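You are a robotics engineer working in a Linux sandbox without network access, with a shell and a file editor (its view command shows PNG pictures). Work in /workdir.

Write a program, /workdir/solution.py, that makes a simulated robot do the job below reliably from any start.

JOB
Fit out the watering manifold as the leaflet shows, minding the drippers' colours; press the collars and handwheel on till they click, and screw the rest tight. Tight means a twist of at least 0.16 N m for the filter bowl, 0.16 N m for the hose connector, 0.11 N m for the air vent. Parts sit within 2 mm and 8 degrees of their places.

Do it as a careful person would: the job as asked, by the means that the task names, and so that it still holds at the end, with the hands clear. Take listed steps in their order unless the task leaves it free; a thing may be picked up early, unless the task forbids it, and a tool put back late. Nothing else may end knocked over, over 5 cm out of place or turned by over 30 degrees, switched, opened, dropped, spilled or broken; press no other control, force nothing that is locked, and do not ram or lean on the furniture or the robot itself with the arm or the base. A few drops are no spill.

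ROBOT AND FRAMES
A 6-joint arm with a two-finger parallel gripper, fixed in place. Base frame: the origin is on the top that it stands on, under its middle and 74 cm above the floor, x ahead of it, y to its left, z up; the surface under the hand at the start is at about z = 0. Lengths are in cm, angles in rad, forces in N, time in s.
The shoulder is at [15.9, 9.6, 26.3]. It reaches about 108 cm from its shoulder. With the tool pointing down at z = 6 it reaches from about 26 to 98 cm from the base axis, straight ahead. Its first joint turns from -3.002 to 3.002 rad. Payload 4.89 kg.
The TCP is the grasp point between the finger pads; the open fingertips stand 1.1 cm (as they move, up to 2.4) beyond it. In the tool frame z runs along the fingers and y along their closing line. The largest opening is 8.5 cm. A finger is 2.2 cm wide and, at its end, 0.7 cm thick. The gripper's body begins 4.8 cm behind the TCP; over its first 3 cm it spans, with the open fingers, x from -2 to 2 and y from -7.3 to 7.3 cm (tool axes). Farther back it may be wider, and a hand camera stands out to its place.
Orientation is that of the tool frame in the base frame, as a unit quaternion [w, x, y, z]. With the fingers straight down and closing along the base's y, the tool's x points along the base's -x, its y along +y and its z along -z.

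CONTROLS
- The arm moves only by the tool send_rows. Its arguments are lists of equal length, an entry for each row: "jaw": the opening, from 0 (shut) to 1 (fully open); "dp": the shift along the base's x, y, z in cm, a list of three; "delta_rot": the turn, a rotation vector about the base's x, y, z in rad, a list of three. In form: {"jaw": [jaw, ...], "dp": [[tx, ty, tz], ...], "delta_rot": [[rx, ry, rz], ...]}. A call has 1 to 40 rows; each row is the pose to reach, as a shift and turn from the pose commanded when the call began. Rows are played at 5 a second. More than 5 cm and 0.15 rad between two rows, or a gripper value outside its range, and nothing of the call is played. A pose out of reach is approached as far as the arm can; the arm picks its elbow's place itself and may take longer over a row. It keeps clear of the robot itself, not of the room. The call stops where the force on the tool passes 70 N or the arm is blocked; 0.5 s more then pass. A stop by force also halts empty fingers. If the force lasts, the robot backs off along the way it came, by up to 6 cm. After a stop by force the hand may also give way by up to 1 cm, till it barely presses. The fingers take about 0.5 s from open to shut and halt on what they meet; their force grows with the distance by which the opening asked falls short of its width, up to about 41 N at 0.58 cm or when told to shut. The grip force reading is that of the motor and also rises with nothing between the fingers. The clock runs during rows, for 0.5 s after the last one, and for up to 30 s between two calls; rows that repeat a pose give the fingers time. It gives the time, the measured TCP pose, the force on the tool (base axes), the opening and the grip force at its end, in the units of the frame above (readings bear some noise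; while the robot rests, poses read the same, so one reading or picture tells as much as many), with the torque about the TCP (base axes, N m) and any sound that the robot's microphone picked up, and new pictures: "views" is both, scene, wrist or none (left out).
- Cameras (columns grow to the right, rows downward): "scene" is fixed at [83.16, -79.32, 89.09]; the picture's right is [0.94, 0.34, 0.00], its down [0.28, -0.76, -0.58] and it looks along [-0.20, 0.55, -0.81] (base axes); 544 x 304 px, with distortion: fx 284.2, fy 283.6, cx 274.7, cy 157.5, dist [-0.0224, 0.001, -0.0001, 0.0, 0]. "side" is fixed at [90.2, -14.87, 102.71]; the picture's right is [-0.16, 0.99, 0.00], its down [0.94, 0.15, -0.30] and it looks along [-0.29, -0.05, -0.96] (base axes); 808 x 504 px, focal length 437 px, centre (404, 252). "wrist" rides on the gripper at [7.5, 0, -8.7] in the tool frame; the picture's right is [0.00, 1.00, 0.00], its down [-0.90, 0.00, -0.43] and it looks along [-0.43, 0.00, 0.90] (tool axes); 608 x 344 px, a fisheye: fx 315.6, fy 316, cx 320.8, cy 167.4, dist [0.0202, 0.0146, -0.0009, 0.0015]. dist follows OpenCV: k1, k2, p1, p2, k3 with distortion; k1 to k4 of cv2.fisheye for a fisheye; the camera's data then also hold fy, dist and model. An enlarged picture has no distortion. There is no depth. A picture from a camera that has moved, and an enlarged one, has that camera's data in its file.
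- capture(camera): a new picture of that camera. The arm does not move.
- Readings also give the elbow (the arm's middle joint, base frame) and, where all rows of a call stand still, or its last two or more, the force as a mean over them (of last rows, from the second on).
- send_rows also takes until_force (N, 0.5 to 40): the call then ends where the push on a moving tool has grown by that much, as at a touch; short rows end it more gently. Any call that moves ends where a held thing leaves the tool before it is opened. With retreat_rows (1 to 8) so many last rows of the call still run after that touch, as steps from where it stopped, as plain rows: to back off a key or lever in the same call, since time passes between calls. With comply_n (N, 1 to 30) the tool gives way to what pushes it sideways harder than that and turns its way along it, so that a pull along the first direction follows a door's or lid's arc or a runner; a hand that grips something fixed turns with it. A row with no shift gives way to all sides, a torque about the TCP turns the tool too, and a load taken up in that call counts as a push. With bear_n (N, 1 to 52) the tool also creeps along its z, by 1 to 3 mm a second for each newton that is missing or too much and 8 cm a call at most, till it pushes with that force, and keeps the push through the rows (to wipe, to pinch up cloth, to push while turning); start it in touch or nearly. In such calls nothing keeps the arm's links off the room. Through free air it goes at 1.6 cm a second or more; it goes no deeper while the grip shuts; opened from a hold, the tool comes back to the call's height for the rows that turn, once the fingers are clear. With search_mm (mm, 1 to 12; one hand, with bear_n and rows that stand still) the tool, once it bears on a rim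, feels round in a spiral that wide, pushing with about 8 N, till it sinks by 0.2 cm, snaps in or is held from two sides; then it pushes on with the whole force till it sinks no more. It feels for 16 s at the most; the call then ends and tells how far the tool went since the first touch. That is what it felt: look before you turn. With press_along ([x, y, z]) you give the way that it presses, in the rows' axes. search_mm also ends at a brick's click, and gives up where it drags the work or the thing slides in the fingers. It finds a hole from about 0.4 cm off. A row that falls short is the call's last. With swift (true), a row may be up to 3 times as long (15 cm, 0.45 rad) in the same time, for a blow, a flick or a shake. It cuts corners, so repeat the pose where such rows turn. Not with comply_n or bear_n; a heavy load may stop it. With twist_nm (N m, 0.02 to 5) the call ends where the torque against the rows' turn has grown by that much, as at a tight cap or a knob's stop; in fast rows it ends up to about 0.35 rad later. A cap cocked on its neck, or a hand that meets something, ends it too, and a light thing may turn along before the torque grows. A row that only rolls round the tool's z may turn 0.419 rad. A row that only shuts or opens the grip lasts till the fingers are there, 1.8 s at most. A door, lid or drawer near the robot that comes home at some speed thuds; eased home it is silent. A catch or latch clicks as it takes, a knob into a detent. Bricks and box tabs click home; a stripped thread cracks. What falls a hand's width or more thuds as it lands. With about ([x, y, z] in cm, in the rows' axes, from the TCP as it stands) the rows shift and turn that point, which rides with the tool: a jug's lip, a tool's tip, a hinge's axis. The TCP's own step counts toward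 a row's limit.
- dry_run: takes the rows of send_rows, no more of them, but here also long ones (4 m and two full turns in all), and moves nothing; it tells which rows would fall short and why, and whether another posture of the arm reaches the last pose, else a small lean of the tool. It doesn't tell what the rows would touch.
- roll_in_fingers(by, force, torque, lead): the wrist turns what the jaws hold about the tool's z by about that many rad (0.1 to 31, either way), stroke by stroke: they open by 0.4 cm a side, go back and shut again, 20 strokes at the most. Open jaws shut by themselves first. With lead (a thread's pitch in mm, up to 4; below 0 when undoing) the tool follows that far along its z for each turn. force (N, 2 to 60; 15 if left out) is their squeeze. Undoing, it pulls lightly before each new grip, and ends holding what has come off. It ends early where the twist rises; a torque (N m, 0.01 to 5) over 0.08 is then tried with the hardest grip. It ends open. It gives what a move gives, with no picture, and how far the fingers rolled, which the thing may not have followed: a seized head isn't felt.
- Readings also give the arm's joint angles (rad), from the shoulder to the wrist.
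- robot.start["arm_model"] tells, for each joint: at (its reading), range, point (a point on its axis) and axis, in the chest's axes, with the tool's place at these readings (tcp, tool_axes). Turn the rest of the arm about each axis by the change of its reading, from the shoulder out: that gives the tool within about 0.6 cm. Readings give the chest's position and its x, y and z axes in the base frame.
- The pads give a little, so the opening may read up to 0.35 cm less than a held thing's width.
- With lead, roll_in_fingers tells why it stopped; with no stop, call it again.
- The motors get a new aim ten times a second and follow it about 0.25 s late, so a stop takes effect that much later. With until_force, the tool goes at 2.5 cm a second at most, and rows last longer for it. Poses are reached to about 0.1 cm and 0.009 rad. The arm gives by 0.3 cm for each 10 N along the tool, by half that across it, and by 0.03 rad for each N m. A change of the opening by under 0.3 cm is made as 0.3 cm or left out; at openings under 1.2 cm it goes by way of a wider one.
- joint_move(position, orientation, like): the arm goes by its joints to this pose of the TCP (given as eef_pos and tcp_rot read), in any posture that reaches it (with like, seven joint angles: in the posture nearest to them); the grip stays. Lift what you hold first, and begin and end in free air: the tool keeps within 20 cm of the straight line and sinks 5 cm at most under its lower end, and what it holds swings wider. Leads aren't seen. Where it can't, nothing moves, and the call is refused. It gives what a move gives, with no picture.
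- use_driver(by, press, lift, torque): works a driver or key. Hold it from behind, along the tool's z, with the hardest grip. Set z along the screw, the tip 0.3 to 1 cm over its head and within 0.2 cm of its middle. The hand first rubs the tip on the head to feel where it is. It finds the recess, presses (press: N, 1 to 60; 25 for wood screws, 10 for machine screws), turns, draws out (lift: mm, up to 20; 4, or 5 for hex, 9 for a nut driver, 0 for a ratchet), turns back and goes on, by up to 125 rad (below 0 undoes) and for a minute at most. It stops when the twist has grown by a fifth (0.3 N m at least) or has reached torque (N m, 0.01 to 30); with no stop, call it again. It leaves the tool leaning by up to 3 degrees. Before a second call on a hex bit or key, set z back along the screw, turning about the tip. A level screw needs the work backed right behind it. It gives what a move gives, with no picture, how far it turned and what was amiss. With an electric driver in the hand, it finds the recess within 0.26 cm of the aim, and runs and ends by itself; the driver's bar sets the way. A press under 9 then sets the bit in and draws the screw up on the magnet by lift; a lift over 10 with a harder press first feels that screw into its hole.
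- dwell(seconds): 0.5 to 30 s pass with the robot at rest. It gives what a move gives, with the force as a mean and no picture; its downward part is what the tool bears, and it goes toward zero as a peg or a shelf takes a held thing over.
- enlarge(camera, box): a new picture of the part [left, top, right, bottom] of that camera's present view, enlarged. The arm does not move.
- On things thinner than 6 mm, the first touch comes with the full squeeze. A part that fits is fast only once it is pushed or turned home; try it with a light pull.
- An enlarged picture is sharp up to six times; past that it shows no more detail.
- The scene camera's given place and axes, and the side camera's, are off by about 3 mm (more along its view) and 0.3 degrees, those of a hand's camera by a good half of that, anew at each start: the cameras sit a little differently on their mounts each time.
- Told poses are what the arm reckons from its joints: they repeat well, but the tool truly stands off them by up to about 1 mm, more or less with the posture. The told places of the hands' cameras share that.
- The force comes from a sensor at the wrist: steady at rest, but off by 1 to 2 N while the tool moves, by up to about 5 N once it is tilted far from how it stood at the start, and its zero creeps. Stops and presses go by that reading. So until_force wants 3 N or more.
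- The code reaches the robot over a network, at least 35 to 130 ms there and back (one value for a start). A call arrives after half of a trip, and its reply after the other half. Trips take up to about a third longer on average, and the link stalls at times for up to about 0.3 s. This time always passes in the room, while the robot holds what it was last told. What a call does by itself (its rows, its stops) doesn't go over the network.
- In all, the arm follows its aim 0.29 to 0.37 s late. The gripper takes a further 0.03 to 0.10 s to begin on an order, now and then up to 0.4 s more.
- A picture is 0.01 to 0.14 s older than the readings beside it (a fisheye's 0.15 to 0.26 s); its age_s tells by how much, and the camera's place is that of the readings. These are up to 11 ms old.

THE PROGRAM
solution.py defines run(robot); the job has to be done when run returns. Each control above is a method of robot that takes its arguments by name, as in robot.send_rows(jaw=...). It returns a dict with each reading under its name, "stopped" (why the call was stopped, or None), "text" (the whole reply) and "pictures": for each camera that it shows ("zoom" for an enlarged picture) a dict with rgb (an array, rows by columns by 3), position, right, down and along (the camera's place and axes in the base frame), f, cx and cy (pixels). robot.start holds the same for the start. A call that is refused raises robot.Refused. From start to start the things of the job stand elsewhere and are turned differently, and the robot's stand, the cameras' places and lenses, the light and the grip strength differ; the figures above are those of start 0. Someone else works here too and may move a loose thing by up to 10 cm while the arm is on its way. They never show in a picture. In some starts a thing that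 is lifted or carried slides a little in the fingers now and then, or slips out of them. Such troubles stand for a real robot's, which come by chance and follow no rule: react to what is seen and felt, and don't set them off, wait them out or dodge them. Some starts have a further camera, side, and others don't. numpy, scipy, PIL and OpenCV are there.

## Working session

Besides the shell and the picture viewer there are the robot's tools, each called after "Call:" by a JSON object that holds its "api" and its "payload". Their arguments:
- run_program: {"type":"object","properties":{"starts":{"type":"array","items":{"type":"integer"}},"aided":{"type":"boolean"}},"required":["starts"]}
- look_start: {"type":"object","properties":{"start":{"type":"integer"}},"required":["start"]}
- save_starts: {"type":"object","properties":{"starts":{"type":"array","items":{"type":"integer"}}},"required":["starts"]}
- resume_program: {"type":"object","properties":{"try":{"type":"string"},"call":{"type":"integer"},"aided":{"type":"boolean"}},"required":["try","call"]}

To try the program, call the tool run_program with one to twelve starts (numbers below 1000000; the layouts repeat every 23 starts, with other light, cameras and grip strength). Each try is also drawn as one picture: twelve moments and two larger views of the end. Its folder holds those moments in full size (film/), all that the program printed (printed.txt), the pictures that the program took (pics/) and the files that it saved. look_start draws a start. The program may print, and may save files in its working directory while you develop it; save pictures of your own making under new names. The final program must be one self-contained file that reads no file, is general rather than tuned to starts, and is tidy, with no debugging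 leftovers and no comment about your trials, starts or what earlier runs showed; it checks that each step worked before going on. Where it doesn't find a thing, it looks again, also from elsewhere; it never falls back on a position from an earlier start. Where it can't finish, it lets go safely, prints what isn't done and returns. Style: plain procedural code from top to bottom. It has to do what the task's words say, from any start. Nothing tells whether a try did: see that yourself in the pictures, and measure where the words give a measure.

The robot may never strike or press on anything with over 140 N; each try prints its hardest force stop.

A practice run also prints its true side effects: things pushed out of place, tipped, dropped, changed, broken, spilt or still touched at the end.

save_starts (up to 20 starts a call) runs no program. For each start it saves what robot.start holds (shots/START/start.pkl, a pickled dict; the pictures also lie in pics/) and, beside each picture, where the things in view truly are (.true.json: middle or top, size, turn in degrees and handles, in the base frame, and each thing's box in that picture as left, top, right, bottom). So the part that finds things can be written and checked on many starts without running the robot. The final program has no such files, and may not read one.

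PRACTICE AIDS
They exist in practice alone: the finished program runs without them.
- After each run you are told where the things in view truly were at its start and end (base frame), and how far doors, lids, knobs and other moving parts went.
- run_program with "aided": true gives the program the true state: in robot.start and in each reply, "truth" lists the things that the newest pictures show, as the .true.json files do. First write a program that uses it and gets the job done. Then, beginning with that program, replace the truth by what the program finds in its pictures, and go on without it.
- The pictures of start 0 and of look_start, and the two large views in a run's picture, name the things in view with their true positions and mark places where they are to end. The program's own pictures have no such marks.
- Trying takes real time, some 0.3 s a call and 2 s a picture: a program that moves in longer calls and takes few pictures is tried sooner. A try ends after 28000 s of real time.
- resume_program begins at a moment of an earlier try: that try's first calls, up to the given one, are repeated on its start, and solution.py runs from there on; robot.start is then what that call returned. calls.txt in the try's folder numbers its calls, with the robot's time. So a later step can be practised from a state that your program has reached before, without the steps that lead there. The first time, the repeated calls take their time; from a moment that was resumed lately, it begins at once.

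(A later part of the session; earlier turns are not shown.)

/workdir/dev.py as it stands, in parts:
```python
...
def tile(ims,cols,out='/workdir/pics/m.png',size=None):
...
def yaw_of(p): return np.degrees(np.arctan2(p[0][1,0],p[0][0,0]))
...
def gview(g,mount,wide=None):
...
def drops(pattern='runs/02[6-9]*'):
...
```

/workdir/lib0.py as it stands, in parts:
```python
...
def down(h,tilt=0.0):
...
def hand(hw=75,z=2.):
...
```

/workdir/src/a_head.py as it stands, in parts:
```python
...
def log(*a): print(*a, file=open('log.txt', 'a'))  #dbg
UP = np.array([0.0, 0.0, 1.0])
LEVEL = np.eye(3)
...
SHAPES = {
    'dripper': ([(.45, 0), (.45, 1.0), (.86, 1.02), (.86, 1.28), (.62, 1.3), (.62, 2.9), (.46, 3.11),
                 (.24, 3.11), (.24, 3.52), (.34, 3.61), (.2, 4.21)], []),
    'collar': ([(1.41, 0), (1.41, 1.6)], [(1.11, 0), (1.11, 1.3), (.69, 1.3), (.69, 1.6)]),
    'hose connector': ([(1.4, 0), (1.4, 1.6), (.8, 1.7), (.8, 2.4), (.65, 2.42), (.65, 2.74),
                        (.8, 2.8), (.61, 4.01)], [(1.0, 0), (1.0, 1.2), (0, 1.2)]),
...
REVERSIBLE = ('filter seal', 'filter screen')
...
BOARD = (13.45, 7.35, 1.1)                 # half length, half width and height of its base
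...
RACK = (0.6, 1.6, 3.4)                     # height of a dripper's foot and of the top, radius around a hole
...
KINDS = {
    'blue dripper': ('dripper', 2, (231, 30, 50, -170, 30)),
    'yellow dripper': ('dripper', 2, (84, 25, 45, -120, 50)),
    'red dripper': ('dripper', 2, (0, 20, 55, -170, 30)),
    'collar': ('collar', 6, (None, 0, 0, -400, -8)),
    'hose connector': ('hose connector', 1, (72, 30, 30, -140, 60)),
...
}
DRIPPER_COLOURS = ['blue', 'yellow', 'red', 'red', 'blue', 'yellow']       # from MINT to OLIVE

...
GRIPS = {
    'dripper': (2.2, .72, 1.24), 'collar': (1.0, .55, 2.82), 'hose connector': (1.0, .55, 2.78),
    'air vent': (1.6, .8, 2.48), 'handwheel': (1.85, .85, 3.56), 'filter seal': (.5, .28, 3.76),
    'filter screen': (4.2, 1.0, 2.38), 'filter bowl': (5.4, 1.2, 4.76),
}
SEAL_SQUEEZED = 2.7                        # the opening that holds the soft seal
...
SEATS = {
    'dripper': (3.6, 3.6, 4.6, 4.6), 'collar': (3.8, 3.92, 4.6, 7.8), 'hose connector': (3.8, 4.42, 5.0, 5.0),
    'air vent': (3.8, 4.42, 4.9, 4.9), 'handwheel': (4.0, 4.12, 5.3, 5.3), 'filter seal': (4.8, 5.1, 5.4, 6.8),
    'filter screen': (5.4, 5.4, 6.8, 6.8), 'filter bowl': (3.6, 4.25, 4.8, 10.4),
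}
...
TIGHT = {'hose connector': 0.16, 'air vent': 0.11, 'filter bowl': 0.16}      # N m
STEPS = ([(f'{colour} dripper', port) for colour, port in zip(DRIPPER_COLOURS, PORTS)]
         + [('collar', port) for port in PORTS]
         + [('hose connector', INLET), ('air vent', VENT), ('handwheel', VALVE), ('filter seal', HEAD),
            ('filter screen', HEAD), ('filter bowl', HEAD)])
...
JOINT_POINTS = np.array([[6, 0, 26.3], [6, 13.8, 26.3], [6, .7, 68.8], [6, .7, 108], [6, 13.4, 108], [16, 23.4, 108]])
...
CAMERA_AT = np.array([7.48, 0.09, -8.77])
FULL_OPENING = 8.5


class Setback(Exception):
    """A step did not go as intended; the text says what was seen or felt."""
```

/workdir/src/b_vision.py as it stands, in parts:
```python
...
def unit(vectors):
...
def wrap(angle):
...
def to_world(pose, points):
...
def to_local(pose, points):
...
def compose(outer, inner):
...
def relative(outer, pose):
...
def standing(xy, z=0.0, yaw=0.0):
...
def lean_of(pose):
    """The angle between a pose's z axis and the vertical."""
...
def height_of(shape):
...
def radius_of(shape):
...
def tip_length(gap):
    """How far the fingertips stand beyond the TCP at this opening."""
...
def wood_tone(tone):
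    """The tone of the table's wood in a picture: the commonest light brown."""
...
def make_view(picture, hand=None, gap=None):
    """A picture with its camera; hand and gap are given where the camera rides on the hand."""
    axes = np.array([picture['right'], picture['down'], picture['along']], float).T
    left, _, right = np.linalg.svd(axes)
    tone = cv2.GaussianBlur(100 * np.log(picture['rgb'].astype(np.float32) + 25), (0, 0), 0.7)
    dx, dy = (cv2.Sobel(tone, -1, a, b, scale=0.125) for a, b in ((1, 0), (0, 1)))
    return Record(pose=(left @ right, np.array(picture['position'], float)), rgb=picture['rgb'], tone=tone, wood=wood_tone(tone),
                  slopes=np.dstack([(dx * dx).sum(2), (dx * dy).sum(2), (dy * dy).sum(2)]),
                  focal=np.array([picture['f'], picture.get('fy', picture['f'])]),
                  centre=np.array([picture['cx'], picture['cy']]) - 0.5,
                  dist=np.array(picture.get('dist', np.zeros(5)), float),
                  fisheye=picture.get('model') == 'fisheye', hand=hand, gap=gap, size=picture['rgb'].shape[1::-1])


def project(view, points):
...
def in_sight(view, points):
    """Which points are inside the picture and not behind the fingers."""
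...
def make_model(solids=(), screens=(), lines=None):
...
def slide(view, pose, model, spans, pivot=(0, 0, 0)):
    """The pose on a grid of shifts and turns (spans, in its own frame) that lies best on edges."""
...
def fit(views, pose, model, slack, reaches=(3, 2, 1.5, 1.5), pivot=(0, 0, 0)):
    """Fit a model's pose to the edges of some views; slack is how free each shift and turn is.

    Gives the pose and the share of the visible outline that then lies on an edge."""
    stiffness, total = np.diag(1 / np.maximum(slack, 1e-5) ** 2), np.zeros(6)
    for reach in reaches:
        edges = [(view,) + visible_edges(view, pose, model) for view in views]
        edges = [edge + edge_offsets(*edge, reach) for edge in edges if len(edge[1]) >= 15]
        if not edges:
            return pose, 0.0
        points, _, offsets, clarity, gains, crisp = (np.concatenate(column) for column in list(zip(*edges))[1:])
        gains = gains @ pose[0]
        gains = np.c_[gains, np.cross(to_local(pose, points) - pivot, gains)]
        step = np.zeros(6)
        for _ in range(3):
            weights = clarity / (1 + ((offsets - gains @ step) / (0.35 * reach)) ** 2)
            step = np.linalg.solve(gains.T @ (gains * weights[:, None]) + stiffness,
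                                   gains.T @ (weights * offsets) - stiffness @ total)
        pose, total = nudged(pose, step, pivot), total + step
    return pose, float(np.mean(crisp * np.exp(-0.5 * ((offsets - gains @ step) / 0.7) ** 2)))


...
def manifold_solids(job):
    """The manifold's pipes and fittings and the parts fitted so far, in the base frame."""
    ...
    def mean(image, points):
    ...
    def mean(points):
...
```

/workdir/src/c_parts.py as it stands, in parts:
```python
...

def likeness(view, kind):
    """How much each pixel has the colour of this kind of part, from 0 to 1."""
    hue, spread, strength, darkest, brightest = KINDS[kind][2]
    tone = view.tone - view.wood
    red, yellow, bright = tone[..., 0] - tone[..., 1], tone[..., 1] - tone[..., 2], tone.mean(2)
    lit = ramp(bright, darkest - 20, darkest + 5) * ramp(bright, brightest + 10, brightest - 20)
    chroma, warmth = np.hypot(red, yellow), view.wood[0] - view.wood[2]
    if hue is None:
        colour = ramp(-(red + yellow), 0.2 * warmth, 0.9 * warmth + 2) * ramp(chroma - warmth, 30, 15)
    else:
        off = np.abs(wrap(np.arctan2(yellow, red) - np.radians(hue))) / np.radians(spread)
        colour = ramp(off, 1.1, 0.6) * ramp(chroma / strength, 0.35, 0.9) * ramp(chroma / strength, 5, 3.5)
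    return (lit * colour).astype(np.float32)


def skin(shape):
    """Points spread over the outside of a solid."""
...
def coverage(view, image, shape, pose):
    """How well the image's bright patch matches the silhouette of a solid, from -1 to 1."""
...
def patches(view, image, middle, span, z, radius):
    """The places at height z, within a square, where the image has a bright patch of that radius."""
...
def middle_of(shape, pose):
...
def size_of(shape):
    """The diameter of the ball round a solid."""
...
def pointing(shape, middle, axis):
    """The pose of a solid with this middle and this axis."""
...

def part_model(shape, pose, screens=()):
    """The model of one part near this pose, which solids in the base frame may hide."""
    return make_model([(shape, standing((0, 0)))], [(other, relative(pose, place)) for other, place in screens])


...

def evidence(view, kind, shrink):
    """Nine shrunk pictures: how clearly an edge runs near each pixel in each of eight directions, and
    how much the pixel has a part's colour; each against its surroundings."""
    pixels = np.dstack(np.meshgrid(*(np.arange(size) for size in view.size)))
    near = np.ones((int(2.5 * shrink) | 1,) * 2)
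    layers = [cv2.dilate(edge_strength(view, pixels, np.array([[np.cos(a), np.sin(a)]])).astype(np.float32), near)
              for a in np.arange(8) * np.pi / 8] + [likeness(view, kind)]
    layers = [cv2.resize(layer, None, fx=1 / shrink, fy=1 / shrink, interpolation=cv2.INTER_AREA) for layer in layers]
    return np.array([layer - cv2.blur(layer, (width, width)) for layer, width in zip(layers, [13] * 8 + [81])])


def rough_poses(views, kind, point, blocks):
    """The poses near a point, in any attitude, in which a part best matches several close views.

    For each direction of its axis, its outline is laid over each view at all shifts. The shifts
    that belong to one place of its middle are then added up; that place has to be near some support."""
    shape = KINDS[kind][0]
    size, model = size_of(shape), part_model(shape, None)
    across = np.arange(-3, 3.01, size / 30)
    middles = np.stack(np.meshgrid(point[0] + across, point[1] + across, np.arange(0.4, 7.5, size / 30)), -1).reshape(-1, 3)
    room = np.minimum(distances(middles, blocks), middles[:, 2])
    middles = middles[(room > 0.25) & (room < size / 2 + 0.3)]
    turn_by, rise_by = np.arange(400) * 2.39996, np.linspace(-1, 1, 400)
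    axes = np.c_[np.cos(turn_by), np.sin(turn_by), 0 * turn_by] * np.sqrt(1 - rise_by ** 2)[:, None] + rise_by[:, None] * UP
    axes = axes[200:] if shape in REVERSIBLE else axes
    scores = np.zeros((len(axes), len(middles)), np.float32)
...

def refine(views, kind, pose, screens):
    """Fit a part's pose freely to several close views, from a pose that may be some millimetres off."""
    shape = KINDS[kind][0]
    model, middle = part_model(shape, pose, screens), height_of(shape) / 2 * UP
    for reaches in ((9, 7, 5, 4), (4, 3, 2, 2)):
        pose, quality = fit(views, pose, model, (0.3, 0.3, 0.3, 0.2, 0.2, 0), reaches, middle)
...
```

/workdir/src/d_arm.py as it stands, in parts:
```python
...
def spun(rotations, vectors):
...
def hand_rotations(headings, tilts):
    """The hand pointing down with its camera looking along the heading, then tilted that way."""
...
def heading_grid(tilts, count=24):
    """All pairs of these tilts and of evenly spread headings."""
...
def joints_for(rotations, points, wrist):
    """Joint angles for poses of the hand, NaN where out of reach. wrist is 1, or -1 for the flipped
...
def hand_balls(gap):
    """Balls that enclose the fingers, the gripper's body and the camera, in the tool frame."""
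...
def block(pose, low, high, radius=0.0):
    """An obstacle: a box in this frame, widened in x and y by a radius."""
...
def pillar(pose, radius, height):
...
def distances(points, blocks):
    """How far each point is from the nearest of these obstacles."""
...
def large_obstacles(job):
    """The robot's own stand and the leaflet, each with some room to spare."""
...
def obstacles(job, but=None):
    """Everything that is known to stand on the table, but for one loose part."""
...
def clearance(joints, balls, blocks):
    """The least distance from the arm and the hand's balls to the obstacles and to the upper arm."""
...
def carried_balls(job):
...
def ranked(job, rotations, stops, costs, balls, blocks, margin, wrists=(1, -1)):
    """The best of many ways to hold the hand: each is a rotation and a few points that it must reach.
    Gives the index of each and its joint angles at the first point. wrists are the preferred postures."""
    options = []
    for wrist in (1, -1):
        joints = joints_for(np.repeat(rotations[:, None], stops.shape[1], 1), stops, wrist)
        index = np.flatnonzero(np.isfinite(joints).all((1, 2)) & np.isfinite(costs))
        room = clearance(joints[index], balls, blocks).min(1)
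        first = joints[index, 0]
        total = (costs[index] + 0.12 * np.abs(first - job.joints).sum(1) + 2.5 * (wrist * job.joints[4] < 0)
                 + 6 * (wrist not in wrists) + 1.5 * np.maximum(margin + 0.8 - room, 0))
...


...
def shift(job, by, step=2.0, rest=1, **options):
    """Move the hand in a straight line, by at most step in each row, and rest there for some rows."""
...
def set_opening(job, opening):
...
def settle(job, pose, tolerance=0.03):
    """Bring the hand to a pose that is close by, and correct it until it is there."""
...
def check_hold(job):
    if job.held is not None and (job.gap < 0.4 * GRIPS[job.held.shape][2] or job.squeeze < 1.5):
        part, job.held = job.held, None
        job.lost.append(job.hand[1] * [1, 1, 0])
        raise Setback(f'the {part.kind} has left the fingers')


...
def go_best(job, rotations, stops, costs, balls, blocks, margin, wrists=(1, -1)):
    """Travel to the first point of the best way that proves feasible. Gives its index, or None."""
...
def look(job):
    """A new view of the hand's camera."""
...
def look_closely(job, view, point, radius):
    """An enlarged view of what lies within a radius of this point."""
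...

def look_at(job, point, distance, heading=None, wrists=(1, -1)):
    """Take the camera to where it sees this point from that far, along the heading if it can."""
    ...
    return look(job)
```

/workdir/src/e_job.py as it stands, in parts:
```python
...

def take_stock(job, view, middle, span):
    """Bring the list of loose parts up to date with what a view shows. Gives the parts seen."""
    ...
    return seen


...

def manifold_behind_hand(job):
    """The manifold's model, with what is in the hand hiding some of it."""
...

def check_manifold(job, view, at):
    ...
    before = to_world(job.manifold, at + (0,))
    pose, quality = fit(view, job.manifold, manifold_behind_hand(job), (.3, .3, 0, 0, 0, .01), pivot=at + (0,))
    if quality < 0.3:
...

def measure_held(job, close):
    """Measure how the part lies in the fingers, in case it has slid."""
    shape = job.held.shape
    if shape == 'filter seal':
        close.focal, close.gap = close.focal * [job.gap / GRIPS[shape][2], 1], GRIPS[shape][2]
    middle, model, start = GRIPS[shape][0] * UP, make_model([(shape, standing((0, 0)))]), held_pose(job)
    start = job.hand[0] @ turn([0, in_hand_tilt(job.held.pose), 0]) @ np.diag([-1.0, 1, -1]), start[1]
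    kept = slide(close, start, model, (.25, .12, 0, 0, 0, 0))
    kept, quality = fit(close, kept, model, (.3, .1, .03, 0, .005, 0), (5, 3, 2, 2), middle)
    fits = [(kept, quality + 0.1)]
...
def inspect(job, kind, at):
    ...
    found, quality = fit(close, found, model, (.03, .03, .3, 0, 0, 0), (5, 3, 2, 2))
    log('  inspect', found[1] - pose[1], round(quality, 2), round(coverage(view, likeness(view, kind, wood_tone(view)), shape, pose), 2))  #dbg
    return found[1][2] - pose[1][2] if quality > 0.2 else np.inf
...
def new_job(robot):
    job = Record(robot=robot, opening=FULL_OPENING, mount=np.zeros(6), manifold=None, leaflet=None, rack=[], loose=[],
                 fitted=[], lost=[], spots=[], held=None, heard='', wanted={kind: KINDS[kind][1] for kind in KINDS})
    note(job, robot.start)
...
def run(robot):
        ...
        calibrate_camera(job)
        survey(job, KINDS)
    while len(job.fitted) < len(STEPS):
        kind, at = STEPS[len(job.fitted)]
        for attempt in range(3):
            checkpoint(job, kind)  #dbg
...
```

```bash
cd /workdir && cp -r src /workdir/exp/src_v1 && python3 - <<'P'
s=open('src/b_vision.py').read()
s=s.replace("np.exp(-0.5 * ((offsets - gains @ step) / 0.7) ** 2)","np.exp(-0.5 * ((offsets - gains @ step) / (0.2 + reach / 3)) ** 2)")
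open('src/b_vision.py','w').write(s)

s=open('src/c_parts.py').read()
a=s.index("def part_model"); b=s.index("def evidence")
s=s[:a]+'''def lowest_point(shape, pose):
    """The height of a solid's lowest point."""
    r, z = np.array(SHAPES[shape][0]).T
    return pose[1][2] + (z * pose[0][2, 2] - r * np.sin(lean_of(pose))).min()


def colour_patches(view, image, shape, middle, span, z, hidden):
    """The places at height z, within a square and not hidden, where the image has a patch of a part's size."""
    places = patches(view, image, middle, span, z, radius_of(shape))
    return places[distances(np.linspace(places, np.tile(view.pose[1], (len(places), 1)), 60), hidden).min(0) > 0]


def shifted(view, kind, pose, spans, screens=()):
    """The part that best fits a view once it is shifted by up to spans along the base's axes."""
    shape, frame, spans = KINDS[kind][0], (LEVEL, pose[1]), np.r_[spans, 0, 0, 0]
    model = make_model([(shape, relative(frame, pose))], [(other, relative(frame, place)) for other, place in screens])
    frame, quality = fit([view], slide(view, frame, model, spans), model, spans / 2, (3, 2, 1.5))
    pose = pose[0], frame[1]
    return Record(kind=kind, shape=shape, pose=pose, merit=quality + 0.3 * coverage(view, likeness(view, kind), shape, pose))


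def spot(view, kind, middle, span, hidden):
    """What looks like parts of one kind that stand upright within a square: drippers in their rack,
    the others on the table."""
    shape = KINDS[kind][0]
    image, height, floor = likeness(view, kind), height_of(shape), RACK[0] * (shape == 'dripper')
    found = []
    for place in colour_patches(view, image, shape, middle, span, floor + 0.6 * height, hidden)[:20]:
        if coverage(view, image, shape, standing(place, floor)) > 0.05:
            away = 0.05 * height * unit((place - view.pose[1]) * [1, 1, 0])
            poses = [standing(place + k * away, floor) for k in range(-4, 3)]
            found.append(shifted(view, kind, max(poses, key=lambda p: coverage(view, image, shape, p)), (0.6, 0.6, 0)))
    return found


'''+s[b:]
s=s.replace("size, model = size_of(shape), part_model(shape, None)","size, model = size_of(shape), make_model([(shape, standing((0, 0)))])")
s=s.replace("""    \"\"\"How much each pixel has the colour of this kind of part, from 0 to 1.\"\"\"
""","""    \"\"\"How much each pixel has the colour of this kind of part, from 0 to 1.\"\"\"
    if kind in view.colours:
        return view.colours[kind]
""").replace("    return (lit * colour).astype(np.float32)\n","    view.colours[kind] = (lit * colour).astype(np.float32)\n    return view.colours[kind]\n")
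a=s.index("def refine")
s=s[:a]+'''def flipped(shape, pose):
    return pointing(shape, middle_of(shape, pose), -pose[0][:, 2])


def refine(views, kind, pose, screens):
    """Fit a part's pose freely to several close views, from a pose that may be some millimetres off."""
    shape = KINDS[kind][0]
    for reaches in ((8, 7, 6, 5), (5, 5, 4, 4), (3, 3, 2.5)):
        model = make_model([(shape, standing((0, 0)))], [(other, relative(pose, place)) for other, place in screens])
        pose, quality = fit(views, pose, model, (0.3, 0.3, 0.3, 0.2, 0.2, 0), reaches, height_of(shape) / 2 * UP)
    merit = quality + 0.3 * np.mean([coverage(view, likeness(view, kind), shape, pose) for view in views])
    return Record(kind=kind, shape=shape, pose=pose, merit=merit)


def solids_near(job, point):
    """The known solids that may hide something at this point."""
    solids = manifold_solids(job) + [(part.shape, part.pose) for part in job.loose]
    return [(shape, pose) for shape, pose in solids if np.linalg.norm(middle_of(shape, pose) - point) < 9]


def locate(job, views, kind, point):
    """The part of this kind that several close views show near a point, in whatever attitude."""
    shape, screens = KINDS[kind][0], solids_near(job, point)
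    poses = rough_poses(views, kind, point, obstacles(job))
    seats = [compose(job.manifold, standing(at, SEATS[shape][1])) for step, at in STEPS[len(job.fitted):] if step == kind]
    poses += [pose for pose in seats if np.linalg.norm((pose[1] - point)[:2]) < 3]
    part = max((refine(views, kind, pose, screens) for pose in poses), key=lambda p: p.merit)
    part = max((refine(views, kind, pose, screens) for pose in (part.pose, flipped(shape, part.pose))), key=lambda p: p.merit)
    if shape in REVERSIBLE and lean_of(part.pose) > np.pi / 2:
        part.pose = flipped(shape, part.pose)
    on_board = (np.abs(to_local(job.manifold, middle_of(shape, part.pose))[:2]) < BOARD[:2]).all()
    above = lowest_point(shape, part.pose) - BOARD[2] * on_board
    sight = np.mean([unit(part.pose[1] - view.pose[1]) for view in views], 0)
    part.pose = part.pose[0], part.pose[1] - sight / sight[2] * above * (abs(above) < 0.25)
    return part
'''
open('src/c_parts.py','w').write(s)
s=open('src/b_vision.py').read()
s=s.replace("wood=wood_tone(tone),\n","wood=wood_tone(tone), colours={},\n")
open('src/b_vision.py','w').write(s)

s=open('src/d_arm.py').read()
a=s.index("def look_at(")
s=s[:a]+'''def look_at(job, point, distance, heading=None, tilt=0.0, wrists=(1, -1)):
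    """Take the camera to where it sees this point from that far, with this heading and tilt if it can."""
    headings, tilts = heading_grid((0, 0.25, -0.25, 0.5, -0.5, 0.75, -0.75))
    rotations = hand_rotations(headings, tilts)
    eyes = point - distance * rotations @ unit(np.array([-0.36, 0, 1]))
    costs = 2.5 * np.abs(tilts - tilt) + (0 if heading is None else 1.5 * np.abs(wrap(headings - heading)))
    sight = np.linspace(eyes, np.tile(point, (len(eyes), 1)), 20)[:-2]
    costs += 5 * (distances(sight, large_obstacles(job)).min(0) < 0.5)
    stops = (eyes - rotations @ CAMERA_AT)[:, None]
    balls = np.vstack([carried_balls(job), hand_balls(FULL_OPENING)])
    if go_best(job, rotations, stops, costs, balls, obstacles(job), 2, wrists) is None:
        raise Setback('the camera cannot get to its place')
    if job.held is None and job.opening < FULL_OPENING:
        set_opening(job, FULL_OPENING)
    return look(job)
'''
s=s.replace("""    if job.held is not None and (job.gap < 0.4 * GRIPS[job.held.shape][2] or job.squeeze < 1.5):
        part, job.held = job.held, None
        job.lost.append(job.hand[1] * [1, 1, 0])
""","""    if job.held is not None and (job.gap < 0.5 or job.squeeze < 1.5):
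        part, job.held = job.held, None
        job.lost = job.hand[1] * [1, 1, 0]
""")
s=s.replace("""    options = []
    for wrist in (1, -1):
        joints = joints_for(np.repeat(rotations[:, None], stops.shape[1], 1), stops, wrist)
        index = np.flatnonzero(np.isfinite(joints).all((1, 2)) & np.isfinite(costs))
        room = clearance(joints[index], balls, blocks).min(1)
""","""    options = []
    for wrist in (1, -1):
        joints = joints_for(np.repeat(rotations[:, None], stops.shape[1], 1), stops, wrist)
        index = np.flatnonzero(np.isfinite(joints).all((1, 2)) & np.isfinite(costs))
        index = index[clearance(joints[index, -1], balls, blocks) > margin]
        room = clearance(joints[index], balls, blocks).min(1)
""")
open('src/d_arm.py','w').write(s)

s=open('src/e_job.py').read()
a=s.index("def take_stock"); b=s.index("def manifold_behind_hand")
s=s[:a]+'''def missing(job, kind):
    return sum(part.kind == kind for part in job.loose) < job.wanted[kind]


def forget(job, point, reach):
    job.loose = [part for part in job.loose if np.linalg.norm(middle_of(part.shape, part.pose) - point) > reach]


def remember(job, part):
    forget(job, middle_of(part.shape, part.pose), 1.8)
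    job.loose.append(part)


def standing_parts(job, view, kinds, middle, span):
    """What looks like upright parts of these kinds, beside the manifold; the best first."""
    hidden = large_obstacles(job) + [block(job.manifold, (-BOARD[0], -BOARD[1], 0), BOARD[:2] + (3.4,))]
    hidden += [pillar(pose, radius_of(shape), height_of(shape)) for shape, pose in manifold_solids(job)]
    return sorted((part for kind in kinds for part in spot(view, kind, middle, span, hidden)), key=lambda p: -p.merit)


def is_new(job, part):
    return all(np.linalg.norm((middle_of(p.shape, p.pose) - part.pose[1])[:2]) > 2 for p in job.loose)


def take_stock(job, close, middle):
    """Add the upright parts that a close view shows to the list. Tells whether there were new ones."""
    count = len(job.loose)
    for part in standing_parts(job, close, [kind for kind in KINDS if job.wanted[kind]], middle, 14):
        if part.merit > SURE and is_new(job, part):
            remember(job, part)
            (job.rack if part.shape == 'dripper' else job.spots).append(part.pose[1] * [1, 1, 0])
    return len(job.loose) > count


def scan(job, view, middle):
    """Look closely wherever a view hints at an upright part that is still missing."""
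    hints = standing_parts(job, view, [kind for kind in KINDS if missing(job, kind)], middle, 36)
    for _ in range(5):
        hints = [hint for hint in hints if hint.merit > 0.42 and missing(job, hint.kind) and is_new(job, hint)]
        if not hints:
            return
        places = np.array([middle_of(hint.shape, hint.pose) for hint in hints])
        near = places[np.linalg.norm(places - places[0], axis=1) < 12]
        middle = places[0] + np.clip(near.mean(0) - places[0], -4, 4)
        take_stock(job, look_closely(job, view, middle, 10), middle)
        hints = [hint for hint, place in zip(hints, places) if np.linalg.norm(place - middle) > 7]


def examine(job, kind, point):
    """Look at a place from three sides. Gives the part of this kind that lies there, or None."""
    heading = yaw_of(job.hand) + np.pi
    views = [look_closely(job, look_at(job, point, 25, heading + 2.1 * k, 0.25), point, 7) for k in range(3)]
    part = locate(job, views, kind, point)
    log('  examined', kind, middle_of(part.shape, part.pose), 'lean', round(lean_of(part.pose), 2), round(part.merit, 2), to_local(job.manifold, middle_of(part.shape, part.pose)))  #dbg
    return part if part.merit > 0.5 else None


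def scan_for_fallen(job, view, middle, kind):
    """Look closely wherever a part that has fallen may lie in a view: at its colour, and between the pipes."""
    shape, image = KINDS[kind][0], likeness(view, kind).copy()
    for other, pose in manifold_solids(job) + [(part.shape, part.pose) for part in job.loose]:
        cv2.fillConvexPoly(image, cv2.convexHull(project(view, to_world(pose, 1.1 * skin(other))).astype(np.int32)), 0)
    places = colour_patches(view, image, shape, middle, 26, 1.4, large_obstacles(job))[:12]
    places = sorted(places, key=lambda place: np.linalg.norm(place - middle))[:5]
    nooks = to_world(job.manifold, [STEPS[len(job.fitted)][1] + (4,)] + [(x, 0.3, 2) for x in (-9.5, -4, 1.5, 7)])
    places += [nook for nook in nooks[in_sight(view, nooks)] if np.linalg.norm(nook - middle) < 18]
    hints = []
    for place in places:
        hints.append(locate(job, [look_closely(job, view, place, 7)], kind, place))
        log('  suspect', place, round(hints[-1].merit, 2))  #dbg
        if hints[-1].merit > 0.8:
            break
    for hint in sorted(hints, key=lambda p: -p.merit)[:2]:
        part = examine(job, kind, middle_of(shape, hint.pose)) if hint.merit > 0.5 else None
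        if part is not None:
            return remember(job, part)


def survey(job, kind=None):
    """Look the table over, from ever more places, until all the parts are known, or all of one kind."""
    around = [(26, 0), (-30, 2), (-30, -10), (-36, 16), (28, 14), (26, -14), (0, -14), (0, 4), (-45, 0), (42, 0)]
    places = list(to_world(job.manifold, [xy + (0,) for xy in around]))
    if job.lost is not None:
        places = [job.lost] * 2 + sorted(places, key=lambda place: np.linalg.norm(place - job.lost))
    for k, point in enumerate(places):
        if not any(missing(job, other) for other in KINDS if kind in (None, other)):
            break
        try:
            view = look_at(job, point, 40, yaw_of(job.hand) if k == 1 and job.lost is not None else None)
            scan(job, view, point)
            if kind is not None and missing(job, kind):
                scan_for_fallen(job, view, point, kind)
        except Setback as setback:
            log('survey', point, setback)  #dbg
            continue
    job.lost = None


# ---------------------------------------------------------------------------------------------
# Taking a part

def upright_grip(shape):
    """The pose of a part in the hand when it is held as it should be."""
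    height, depth, width = GRIPS[shape]
    return np.diag([-1.0, 1, -1]), UP * (tip_length(width) - depth + height)


def slanting_grasps(part, floor):
    """Ways to take a part in any attitude with the fingers above this floor: the hand's rotations, its
    TCP's places, and what each way costs.

    For each rotation the pads are laid where they hold the longest stretch of the part, and so that
    they will not reach below its foot once it is upright."""
    shape, axis, height = part.shape, part.pose[0][:, 2], height_of(part.shape)
    headings, tilts = heading_grid(np.linspace(-0.96, 0.96, 13), 72)
    rotations = hand_rotations(headings + np.arctan2(axis[1], axis[0]), tilts)
    ax, ay, az = (axis @ rotations).T[..., None]
    crooked, slant = np.abs(ay) > 0.2, np.arccos(np.clip(-az, -1, 1))
    level, aside, depth = (a.ravel() for a in np.meshgrid(np.linspace(0.1, 0.9, 9) * height, np.linspace(-0.8, 0.8, 5),
                                                          (0.2, 0.35, 0.55, 0.8, 1.2)))
    lowest = part.pose[1][2] + level * axis[2] - 1.1 * np.abs(np.sin(tilts))[:, None] \\
        - aside * rotations[:, 2, :1] + depth * rotations[:, 2, 2:]
    ends = [level - aside * ax + side * 1.1 * np.abs(ax) + (depth - back) * az for side in (-1, 1) for back in (0, 3)]
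    zs, profile = np.linspace(0, height, 21), np.array(SHAPES[shape][0])
    radii = np.interp(zs, profile[:, 1] + 1e-6 * np.arange(len(profile)), profile[:, 0])
    widest = (radii * (zs >= np.min(ends, 0)[..., None] - 0.1) * (zs <= np.max(ends, 0)[..., None] + 0.1)).max(-1)
    along = zs - level[:, None]
    on_pad = (np.abs(aside[:, None] + along * ax[..., None]) < 0.96) & (along * az[..., None] < depth[:, None] - 0.14)
    hold = np.where(crooked, 1.2 * on_pad.mean(-1), (on_pad & (radii > widest[..., None] - 0.1)).sum(-1) * height / 20)
    merits = (np.minimum(hold, 1.2) + 0.1 * widest - 0.15 * np.abs(aside) - 0.1 * np.abs(depth - 0.6)
              - 0.06 * np.abs(level - np.where(crooked, height / 2, GRIPS[shape][0])))
    merits[(lowest < floor + 0.2) | (hold < 0.3) | (~crooked & (slant < MOST_TILT) & (np.min(ends, 0) < 0.2))] = -np.inf
    best = merits.argmax(1)
    across = ay[:, 0] * (height / 2 - level[best])
    points = part.pose[1] + level[best, None] * axis - spun(rotations, np.c_[aside[best], -across, 2.35 - depth[best]])
    costs = 3 * np.maximum(slant[:, 0], np.abs(tilts)) + 6 * np.abs(ay[:, 0]) * ~crooked[:, 0] + 2 * (1.3 - merits.max(1))
    return rotations, points, np.where(crooked[:, 0], 20 + 3 * np.abs(tilts) - 5 * merits.max(1), costs)


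def grasps(part):
    """Groups of ways to take a part, the better first: rotations, places, costs, and the opening."""
    shape, width = part.shape, 2 * radius_of(part.shape)
    if lean_of(part.pose) < 0.1:
        for count, spare in ((24, 1.8), (72, 1.1)):
            rotations, points = upright_ways(upright_grip(shape), [part.pose[1]], 0, count)
            yield rotations, points[:, 0], np.zeros(count), GRIPS[shape][2] + spare
    ways = [slanting_grasps(part, floor) for floor in (0, BOARD[2], RACK[1] + 0.2)]
    rotations, points, costs = (np.concatenate(column) for column in zip(*ways))
    for low, high, opening in ((0, 4, width + 1.4), (0, 4, width + 0.7), (4, 12, width + 1.2), (4, 12, width + 0.4),
                               (12, 30, size_of(shape) + 1.0), (12, 30, size_of(shape) + 0.2)):
        chosen = (costs >= low) & (costs < high)
        if opening <= FULL_OPENING:
            yield rotations[chosen], points[chosen], costs[chosen], opening


def approach(job, part, wrists):
    """Bring the open hand to a part. Gives the pose in which to take it."""
    blocks = obstacles(job, but=part)
    for rotations, points, costs, opening in grasps(part):
        stops = points[:, None] - rotations[:, None, :, 2] * np.array([STAND_OFF, 3, 1.2, 0])[:, None]
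        if opening < job.opening - 0.5:
            set_opening(job, opening)
        index = go_best(job, rotations, stops, costs, hand_balls(opening), blocks, 0.05, wrists)
        if index is not None:
            set_opening(job, opening)
            log('  approach', round(costs[index], 1), round(opening, 1))  #dbg
            return rotations[index], points[index]
    job.loose = [other for other in job.loose if np.linalg.norm(other.pose[1] - part.pose[1]) > 12]
    job.lost = part.pose[1] * [1, 1, 0]
    raise Setback(f'there is no free way to the {part.kind}')


def find_again(job, part):
    """Look closely at a part before it is taken. Gives how far it is from where it was thought to be,
    or None where things are not as they were."""
    middle = middle_of(part.shape, part.pose)
    close = look_closely(job, look(job), middle, 10)
    news = take_stock(job, close, middle)
    forget(job, middle, 0.1)
    screens = solids_near(job, middle)
    seen, other = (shifted(close, part.kind, pose, (0.7, 0.7, 0), screens) for pose in (part.pose, flipped(part.shape, part.pose)))
    log('  again', round(seen.merit, 2), round(other.merit, 2), seen.pose[1] - part.pose[1], news)  #dbg
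    if seen.merit < 0.5 or (other.merit > seen.merit and part.shape not in REVERSIBLE and lean_of(part.pose) < 0.1):
        job.lost = middle * [1, 1, 0]
        if max(seen.merit, other.merit) > 0.4 and not news:
            seen = examine(job, part.kind, middle)
            job.loose += [seen] * (seen is not None)
        return None
    remember(job, seen)
    return None if news else seen.pose[1] - part.pose[1]


def grip(job, part, pose):
    """Go down round a part, close the fingers and lift it a little."""
    shape, middle, back = part.shape, middle_of(part.shape, part.pose), STAND_OFF * pose[0][:, 2]
    settle(job, (pose[0], pose[1] - back), 0.06)
    reply = shift(job, pose[1] - job.hand[1], 0.5, until_force=6)
    forget(job, middle, 1.0)
    if reply['stopped'] and np.linalg.norm(pose[1] - job.hand[1]) > 0.3:
        shift(job, pose[1] - back - job.hand[1], 1.0)
        job.lost = middle * [1, 1, 0]
        raise Setback(f'the fingers have met something beside the {part.kind}')
    if not reply['stopped']:
        settle(job, pose, 0.06)
    axis, opening = part.pose[0][:, 2] @ job.hand[0], job.opening
    square = abs(axis[1]) < 0.25
    set_opening(job, SEAL_SQUEEZED if shape == 'filter seal' else 0)
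    log('  gripped', part.kind, part.pose[1], 'gap', job.gap, job.squeeze, job.force, 'tilt', round(np.pi - lean_of(job.hand), 2), 'axis', axis, job.joints[4])  #dbg
    if job.gap < 0.5 or job.squeeze < 1.5:
        set_opening(job, opening)
        shift(job, -back, 1.0)
        job.lost = middle * [1, 1, 0]
        raise Setback(f'the fingers have not closed on the {part.kind}')
    in_hand = pointing(shape, to_local(job.hand, middle) * [1, 0, 1], unit(axis * [1, not square, 1]))
    job.held = Record(kind=part.kind, shape=shape, pose=in_hand, square=square, width=job.gap, tries=0)
    if np.linalg.norm(in_hand[1] - upright_grip(shape)[1]) > 0.25 and (shape != 'dripper' or not square):
        job.held.tries = MOST_TRIES
    if shape != 'filter seal' and abs(job.gap - GRIPS[shape][2] + 0.1) > 0.3:
        job.held.tries = MOST_TRIES
    shift(job, 2.2 * UP, 0.8)
    check_hold(job)


def held_pose(job):
    return compose(job.hand, job.held.pose)


def foot_height(job):
    return held_pose(job)[1][2]


def let_go(job):
    """Open the fingers and draw the hand back."""
    held, job.held = job.held, None
    set_opening(job, max(held.width, GRIPS[held.shape][2]) + 0.9)
    top = to_world(held.pose, height_of(held.shape) * UP)[2]
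    shift(job, -max(tip_length(job.gap) - top + 2.8, 4) * job.hand[0][:, 2], 1.0)


def in_hand_tilt(in_hand):
    """How far the hand has to be tilted for a part that it holds to stand upright."""
    return np.arctan2(-in_hand[0][0, 2], -in_hand[0][2, 2])


def upright_ways(in_hand, feet, yaw, count=24):
    """Ways to hold a part upright with its foot at each of these points: the hand's rotations and places."""
    rotations = hand_rotations(np.linspace(-np.pi, np.pi, count, endpoint=False) + yaw, in_hand_tilt(in_hand))
    return rotations, np.asarray(feet) - (rotations @ in_hand[1])[:, None]


def can_be_fitted(held):
    """Whether a part is held well enough to be fitted; a thread needs it on the hand's axis."""
    tilt = abs(in_hand_tilt(held.pose))
    if held.shape in TIGHT:
        return held.tries < MOST_TRIES and tilt < 0.06 and abs(held.pose[1][0]) < 0.2
    return held.tries < MOST_TRIES and tilt < (MOST_TILT if held.shape == 'dripper' else 0.12)


def free_spots(job, shape):
    """Free places, among those where parts have stood, that are easy to reach from all sides; the best first."""
    known = np.array(job.spots + job.rack + [job.manifold[1]])
    spots = np.unique(np.round((known + known[:, None]).reshape(-1, 3) / 6), axis=0) * 3
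    room = np.min([distances(spots + z * UP, obstacles(job)) for z in (0.5, 8)], axis=0) - radius_of(shape)
    reach = np.linalg.norm(spots - JOINT_POINTS[0] * [1, 1, 0], axis=1)
    costs = np.maximum(9 - room, 0) + 0.5 * np.maximum(np.abs(reach - 56) - 14, 0) + 0.03 * np.linalg.norm(spots - job.hand[1], axis=1)
    return spots[room > 1.5][np.argsort(costs[room > 1.5])]


def resting_tilts(job):
    """Tilts of the hand at which the held part could rest on the table: standing, lying, upside down."""
    held, tilt = job.held, in_hand_tilt(job.held.pose)
    tilts = [tilt - np.sign(tilt) * quarter * np.pi / 2 for quarter in range(held.shape == 'dripper', 3)]
    return [t for t in tilts if abs(t) < MOST_TILT and held.square] + [-np.arcsin(job.hand[0][2, 0])]


def set_down(job):
    """Put the held part on a free place, as nearly upright as can be, so that it can be taken better."""
    held, balls = job.held, hand_balls(job.gap + 0.9)
    for tilt, place in [(tilt, place) for tilt in resting_tilts(job) for place in free_spots(job, held.shape)[:12]]:
        rotations = hand_rotations(np.linspace(-np.pi, np.pi, 24, endpoint=False), tilt)
        pose = compose((rotations[0], np.zeros(3)), held.pose)
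        lowest = min(lowest_point(held.shape, pose), (balls[:, :3] @ rotations[0][2] - balls[:, 3]).min() - 0.1)
        points = (place - rotations @ middle_of(held.shape, held.pose)) * [1, 1, 0] - lowest * UP
        index = go_best(job, rotations, points[:, None] + np.outer([3, 0], UP), np.zeros(24), balls, obstacles(job), 0)
        if index is not None:
            break
    else:
        raise Setback(f'there is no free place for the {held.kind}')
    settle(job, (rotations[index], points[index] + 3 * UP), 0.1)
    shift(job, -4 * UP, 0.2, until_force=4)
    check_hold(job)
    pose = held_pose(job)
    log('  set down', pose[1], 'lean', round(lean_of(pose), 2), 'tilt', round(tilt, 2), 'low', round(lowest_point(held.shape, pose), 2))  #dbg
    let_go(job)
    part = Record(kind=held.kind, shape=held.shape, pose=standing(pose[1]) if lean_of(pose) < 0.1 else pose, merit=1.0)
    if lean_of(pose) >= 0.1 or not held.square:
        job.lost = pose[1] * [1, 1, 0]
        part = examine(job, held.kind, middle_of(held.shape, pose))
    job.loose += [part] * (part is not None)


def seat_ways(job, shape, at, in_hand):
    """Ways to hold a part upright well above its seat, close above it, and on it."""
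    home, _, _, over = SEATS[shape]
    feet = to_world(job.manifold, [at + (z,) for z in (max(over + 1.3, 10), over + 1.3, home)])
    return upright_ways(in_hand, feet, yaw_of(job.manifold))


def postures_for(job, shape, at):
    """The postures of the wrist in which a part can be fitted."""
    rotations, stops = seat_ways(job, shape, at, upright_grip(shape))
    balls, blocks = hand_balls(GRIPS[shape][2] + 0.9), obstacles(job)
    return {np.sign(joints[4]) for _, joints in ranked(job, rotations, stops, np.zeros(24), balls, blocks, 0)}


def fetch(job, kind, at):
    """Get a part of this kind into the hand so that it can be fitted."""
    for _ in range(10):
        if job.held is not None:
            if can_be_fitted(job.held):
                return
            set_down(job)
        if job.lost is not None or not any(part.kind == kind for part in job.loose):
            survey(job, kind)
        parts = [part for part in job.loose if part.kind == kind]
        if not parts:
            raise Setback(f'no {kind} is to be seen')
        part = min(parts, key=lambda p: abs(np.linalg.norm(p.pose[1]) - 50) - 100 * (lean_of(p.pose) + p.pose[1][2]))
        rotation, point = approach(job, part, postures_for(job, part.shape, at))
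        off = find_again(job, part)
        if off is not None:
            part.pose = part.pose[0], part.pose[1] + off
            grip(job, part, (rotation, point + off))
    raise Setback(f'the {kind} cannot be taken upright')


# ---------------------------------------------------------------------------------------------
# Fitting a part

'''+s[b:]
s=s.replace("fit(view, job.manifold,","fit([view], job.manifold,").replace("fit(close,","fit([close],")
s=s.replace("lost=[], spots=[]","lost=None, spots=[]").replace("survey(job, KINDS)","survey(job)")
s=s.replace("likeness(view, kind, wood_tone(view))","likeness(view, kind)")
s=s.replace("""    shape = job.held.shape
    rotations, stops = seat_ways(job, shape, at, job.held.pose)
""","""    shape = job.held.shape
    job.held.tries += 1
    rotations, stops = seat_ways(job, shape, at, job.held.pose)
""")
s=s.replace("""    measure_held(job, close)
    rotation =""","""    measure_held(job, close)
    if not can_be_fitted(Record(**{**vars(job.held), 'tries': 0})):
        raise Setback(f'the {job.held.kind} has slid in the fingers')
    rotation =""")
s=s.replace("for attempt in range(3):","for attempt in range(7):")
open('src/e_job.py','w').write(s)
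s=open('src/a_head.py').read()
s=s.replace("FULL_OPENING = 8.5\n","""FULL_OPENING = 8.5
STAND_OFF = 5.5                            # from where the hand goes straight in to a part
MOST_TILT = 1.0                            # of the hand, close to the table
MOST_TRIES = 3                             # at a seat, before the part is put down and taken anew
""").replace("DRIPPER_COLOURS =","SURE = 0.6                                 # the merit of a close view's fit from which a part counts as found\nDRIPPER_COLOURS =")
open('src/a_head.py','w').write(s)
P
./mk.sh; cat > t21.py <<'P'
from dev import *
def small(z,k=0.62):
    p=dict(z['picture']); p['rgb']=cv2.resize(p['rgb'],None,fx=k,fy=k,interpolation=cv2.INTER_AREA); k=p['rgb'].shape[0]/z['picture']['rgb'].shape[0]
    for n in('f','cx','cy'): p[n]*=k
    return dict(z,picture=p)
out=[]
for d in drops():
    if d.kind=='air vent' and not d.truth: continue
    V=[gview(small(z),d.job.mount,g) for g,z in d.closes]
    d.job.loose=[p for p in d.job.loose if p.kind!='x']
    point=d.target+np.random.default_rng(1).uniform(-1.5,1.5,3)
    b=locate(d.job,V,d.kind,point); one=locate(d.job,V[:1],d.kind,point); none=locate(d.job,V[:1],'air vent' if 'scr' in d.kind else 'filter screen',point)
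    print(d.name,d.kind,'%.2f one %.2f none %.2f'%(b.merit,one.merit,none.merit),'err',middle_of(b.shape,b.pose)-d.target,'lean',round(np.degrees(lean_of(b.pose))),[t['tilt'] for t in d.truth][:1],'low %.2f'%lowest_point(b.shape,b.pose))
    out.append((d.name,d.job,b))
pickle.dump(out,open('/tmp/fallen.pkl','wb'))
P
python3 t21.py
```

```text
1756 solution.py
466/0 blue dripper 0.85 one 0.84 none 0.48 err [ 0.03  -0.011  0.106] lean 65 [65] low 0.00
466/1 collar 0.82 one 0.96 none 0.40 err [0.007 0.008 0.21 ] lean 90 [90] low 1.10
466/2 hose connector 1.04 one 1.08 none 0.41 err [-0.527  0.64   0.021] lean 109 [] low 0.00
466/4 handwheel 0.90 one 1.12 none 0.37 err [ 0.063 -0.155  1.462] lean 62 [] low 1.10
466/5 filter seal 1.13 one 1.20 none 0.38 err [0.001 0.008 0.083] lean 30 [30] low 2.79
466/6 filter screen 0.74 one 0.85 none 0.55 err [ 0.031 -0.011  0.213] lean 90 [90] low 1.10
466/8 collar 0.67 one 0.72 none 0.49 err [0.015 0.06  0.105] lean 180 [180] low 1.10
466/9 yellow dripper 0.85 one 0.88 none 0.36 err [ 0.052 -0.013  0.051] lean 97 [97] low 0.00
466/10 collar 0.96 one 1.02 none 0.55 err [0.019 0.012 0.112] lean 90 [90] low 0.00
466/11 red dripper 0.61 one 0.83 none 0.46 err [0.08  0.008 0.15 ] lean 97 [97] low 1.10
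467/0 blue dripper 0.84 one 0.96 none 0.28 err [ 0.094 -0.028  0.155] lean 97 [97] low 1.10
467/1 collar 0.73 one 0.92 none 0.47 err [0.052 0.036 0.117] lean 91 [90] low 0.00
467/2 hose connector 1.06 one 1.07 none 0.63 err [ 0.839 -0.037  0.016] lean 109 [] low 0.00
467/6 filter screen 0.76 one 0.78 none 0.58 err [ 0.149 -0.011  0.215] lean 90 [90] low 1.10
467/8 collar 0.88 one 0.98 none 0.39 err [ 0.162 -0.075  0.11 ] lean 90 [90] low 0.00
467/9 yellow dripper 0.75 one 0.90 none 0.36 err [0.079 0.004 0.059] lean 97 [97] low 0.00
467/10 collar 0.69 one 0.96 none 0.48 err [ 0.179 -0.056  0.036] lean 1 [0] low 0.00
467/11 red dripper 0.82 one 0.88 none 0.49 err [ 0.149 -0.057  0.15 ] lean 97 [97] low 1.10
469/0 blue dripper 0.80 one 0.93 none 0.47 err [-0.004 -0.033  0.153] lean 97 [97] low 1.10
469/1 collar 0.90 one 1.07 none 0.80 err [ 0.023 -0.037  0.11 ] lean 90 [90] low 0.00
469/2 hose connector 1.02 one 0.99 none 0.48 err [-1.051  0.073  0.021] lean 109 [] low 0.00
469/4 handwheel 0.99 one 1.04 none 0.43 err [0.07 0.16 0.06] lean 180 [] low 0.00
469/5 filter seal 1.18 one 1.20 none 0.65 err [ 0.032 -0.004  0.045] lean 30 [29] low 0.96
469/6 filter screen 0.78 one 0.80 none 0.63 err [-0.046 -0.044  0.212] lean 90 [90] low 1.10
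469/8 collar 0.89 one 0.98 none 0.55 err [ 0.018 -0.007  0.001] lean 0 [0] low 0.00
469/9 yellow dripper 0.75 one 0.63 none 0.43 err [ 0.021 -0.061  0.145] lean 97 [97] low 1.10
469/10 collar 0.87 one 0.94 none 0.62 err [ 0.108 -0.69   0.211] lean 90 [] low 0.00
469/11 red dripper 0.86 one 0.96 none 0.36 err [-0.125  0.176 -0.447] lean 97 [] low 0.00
```

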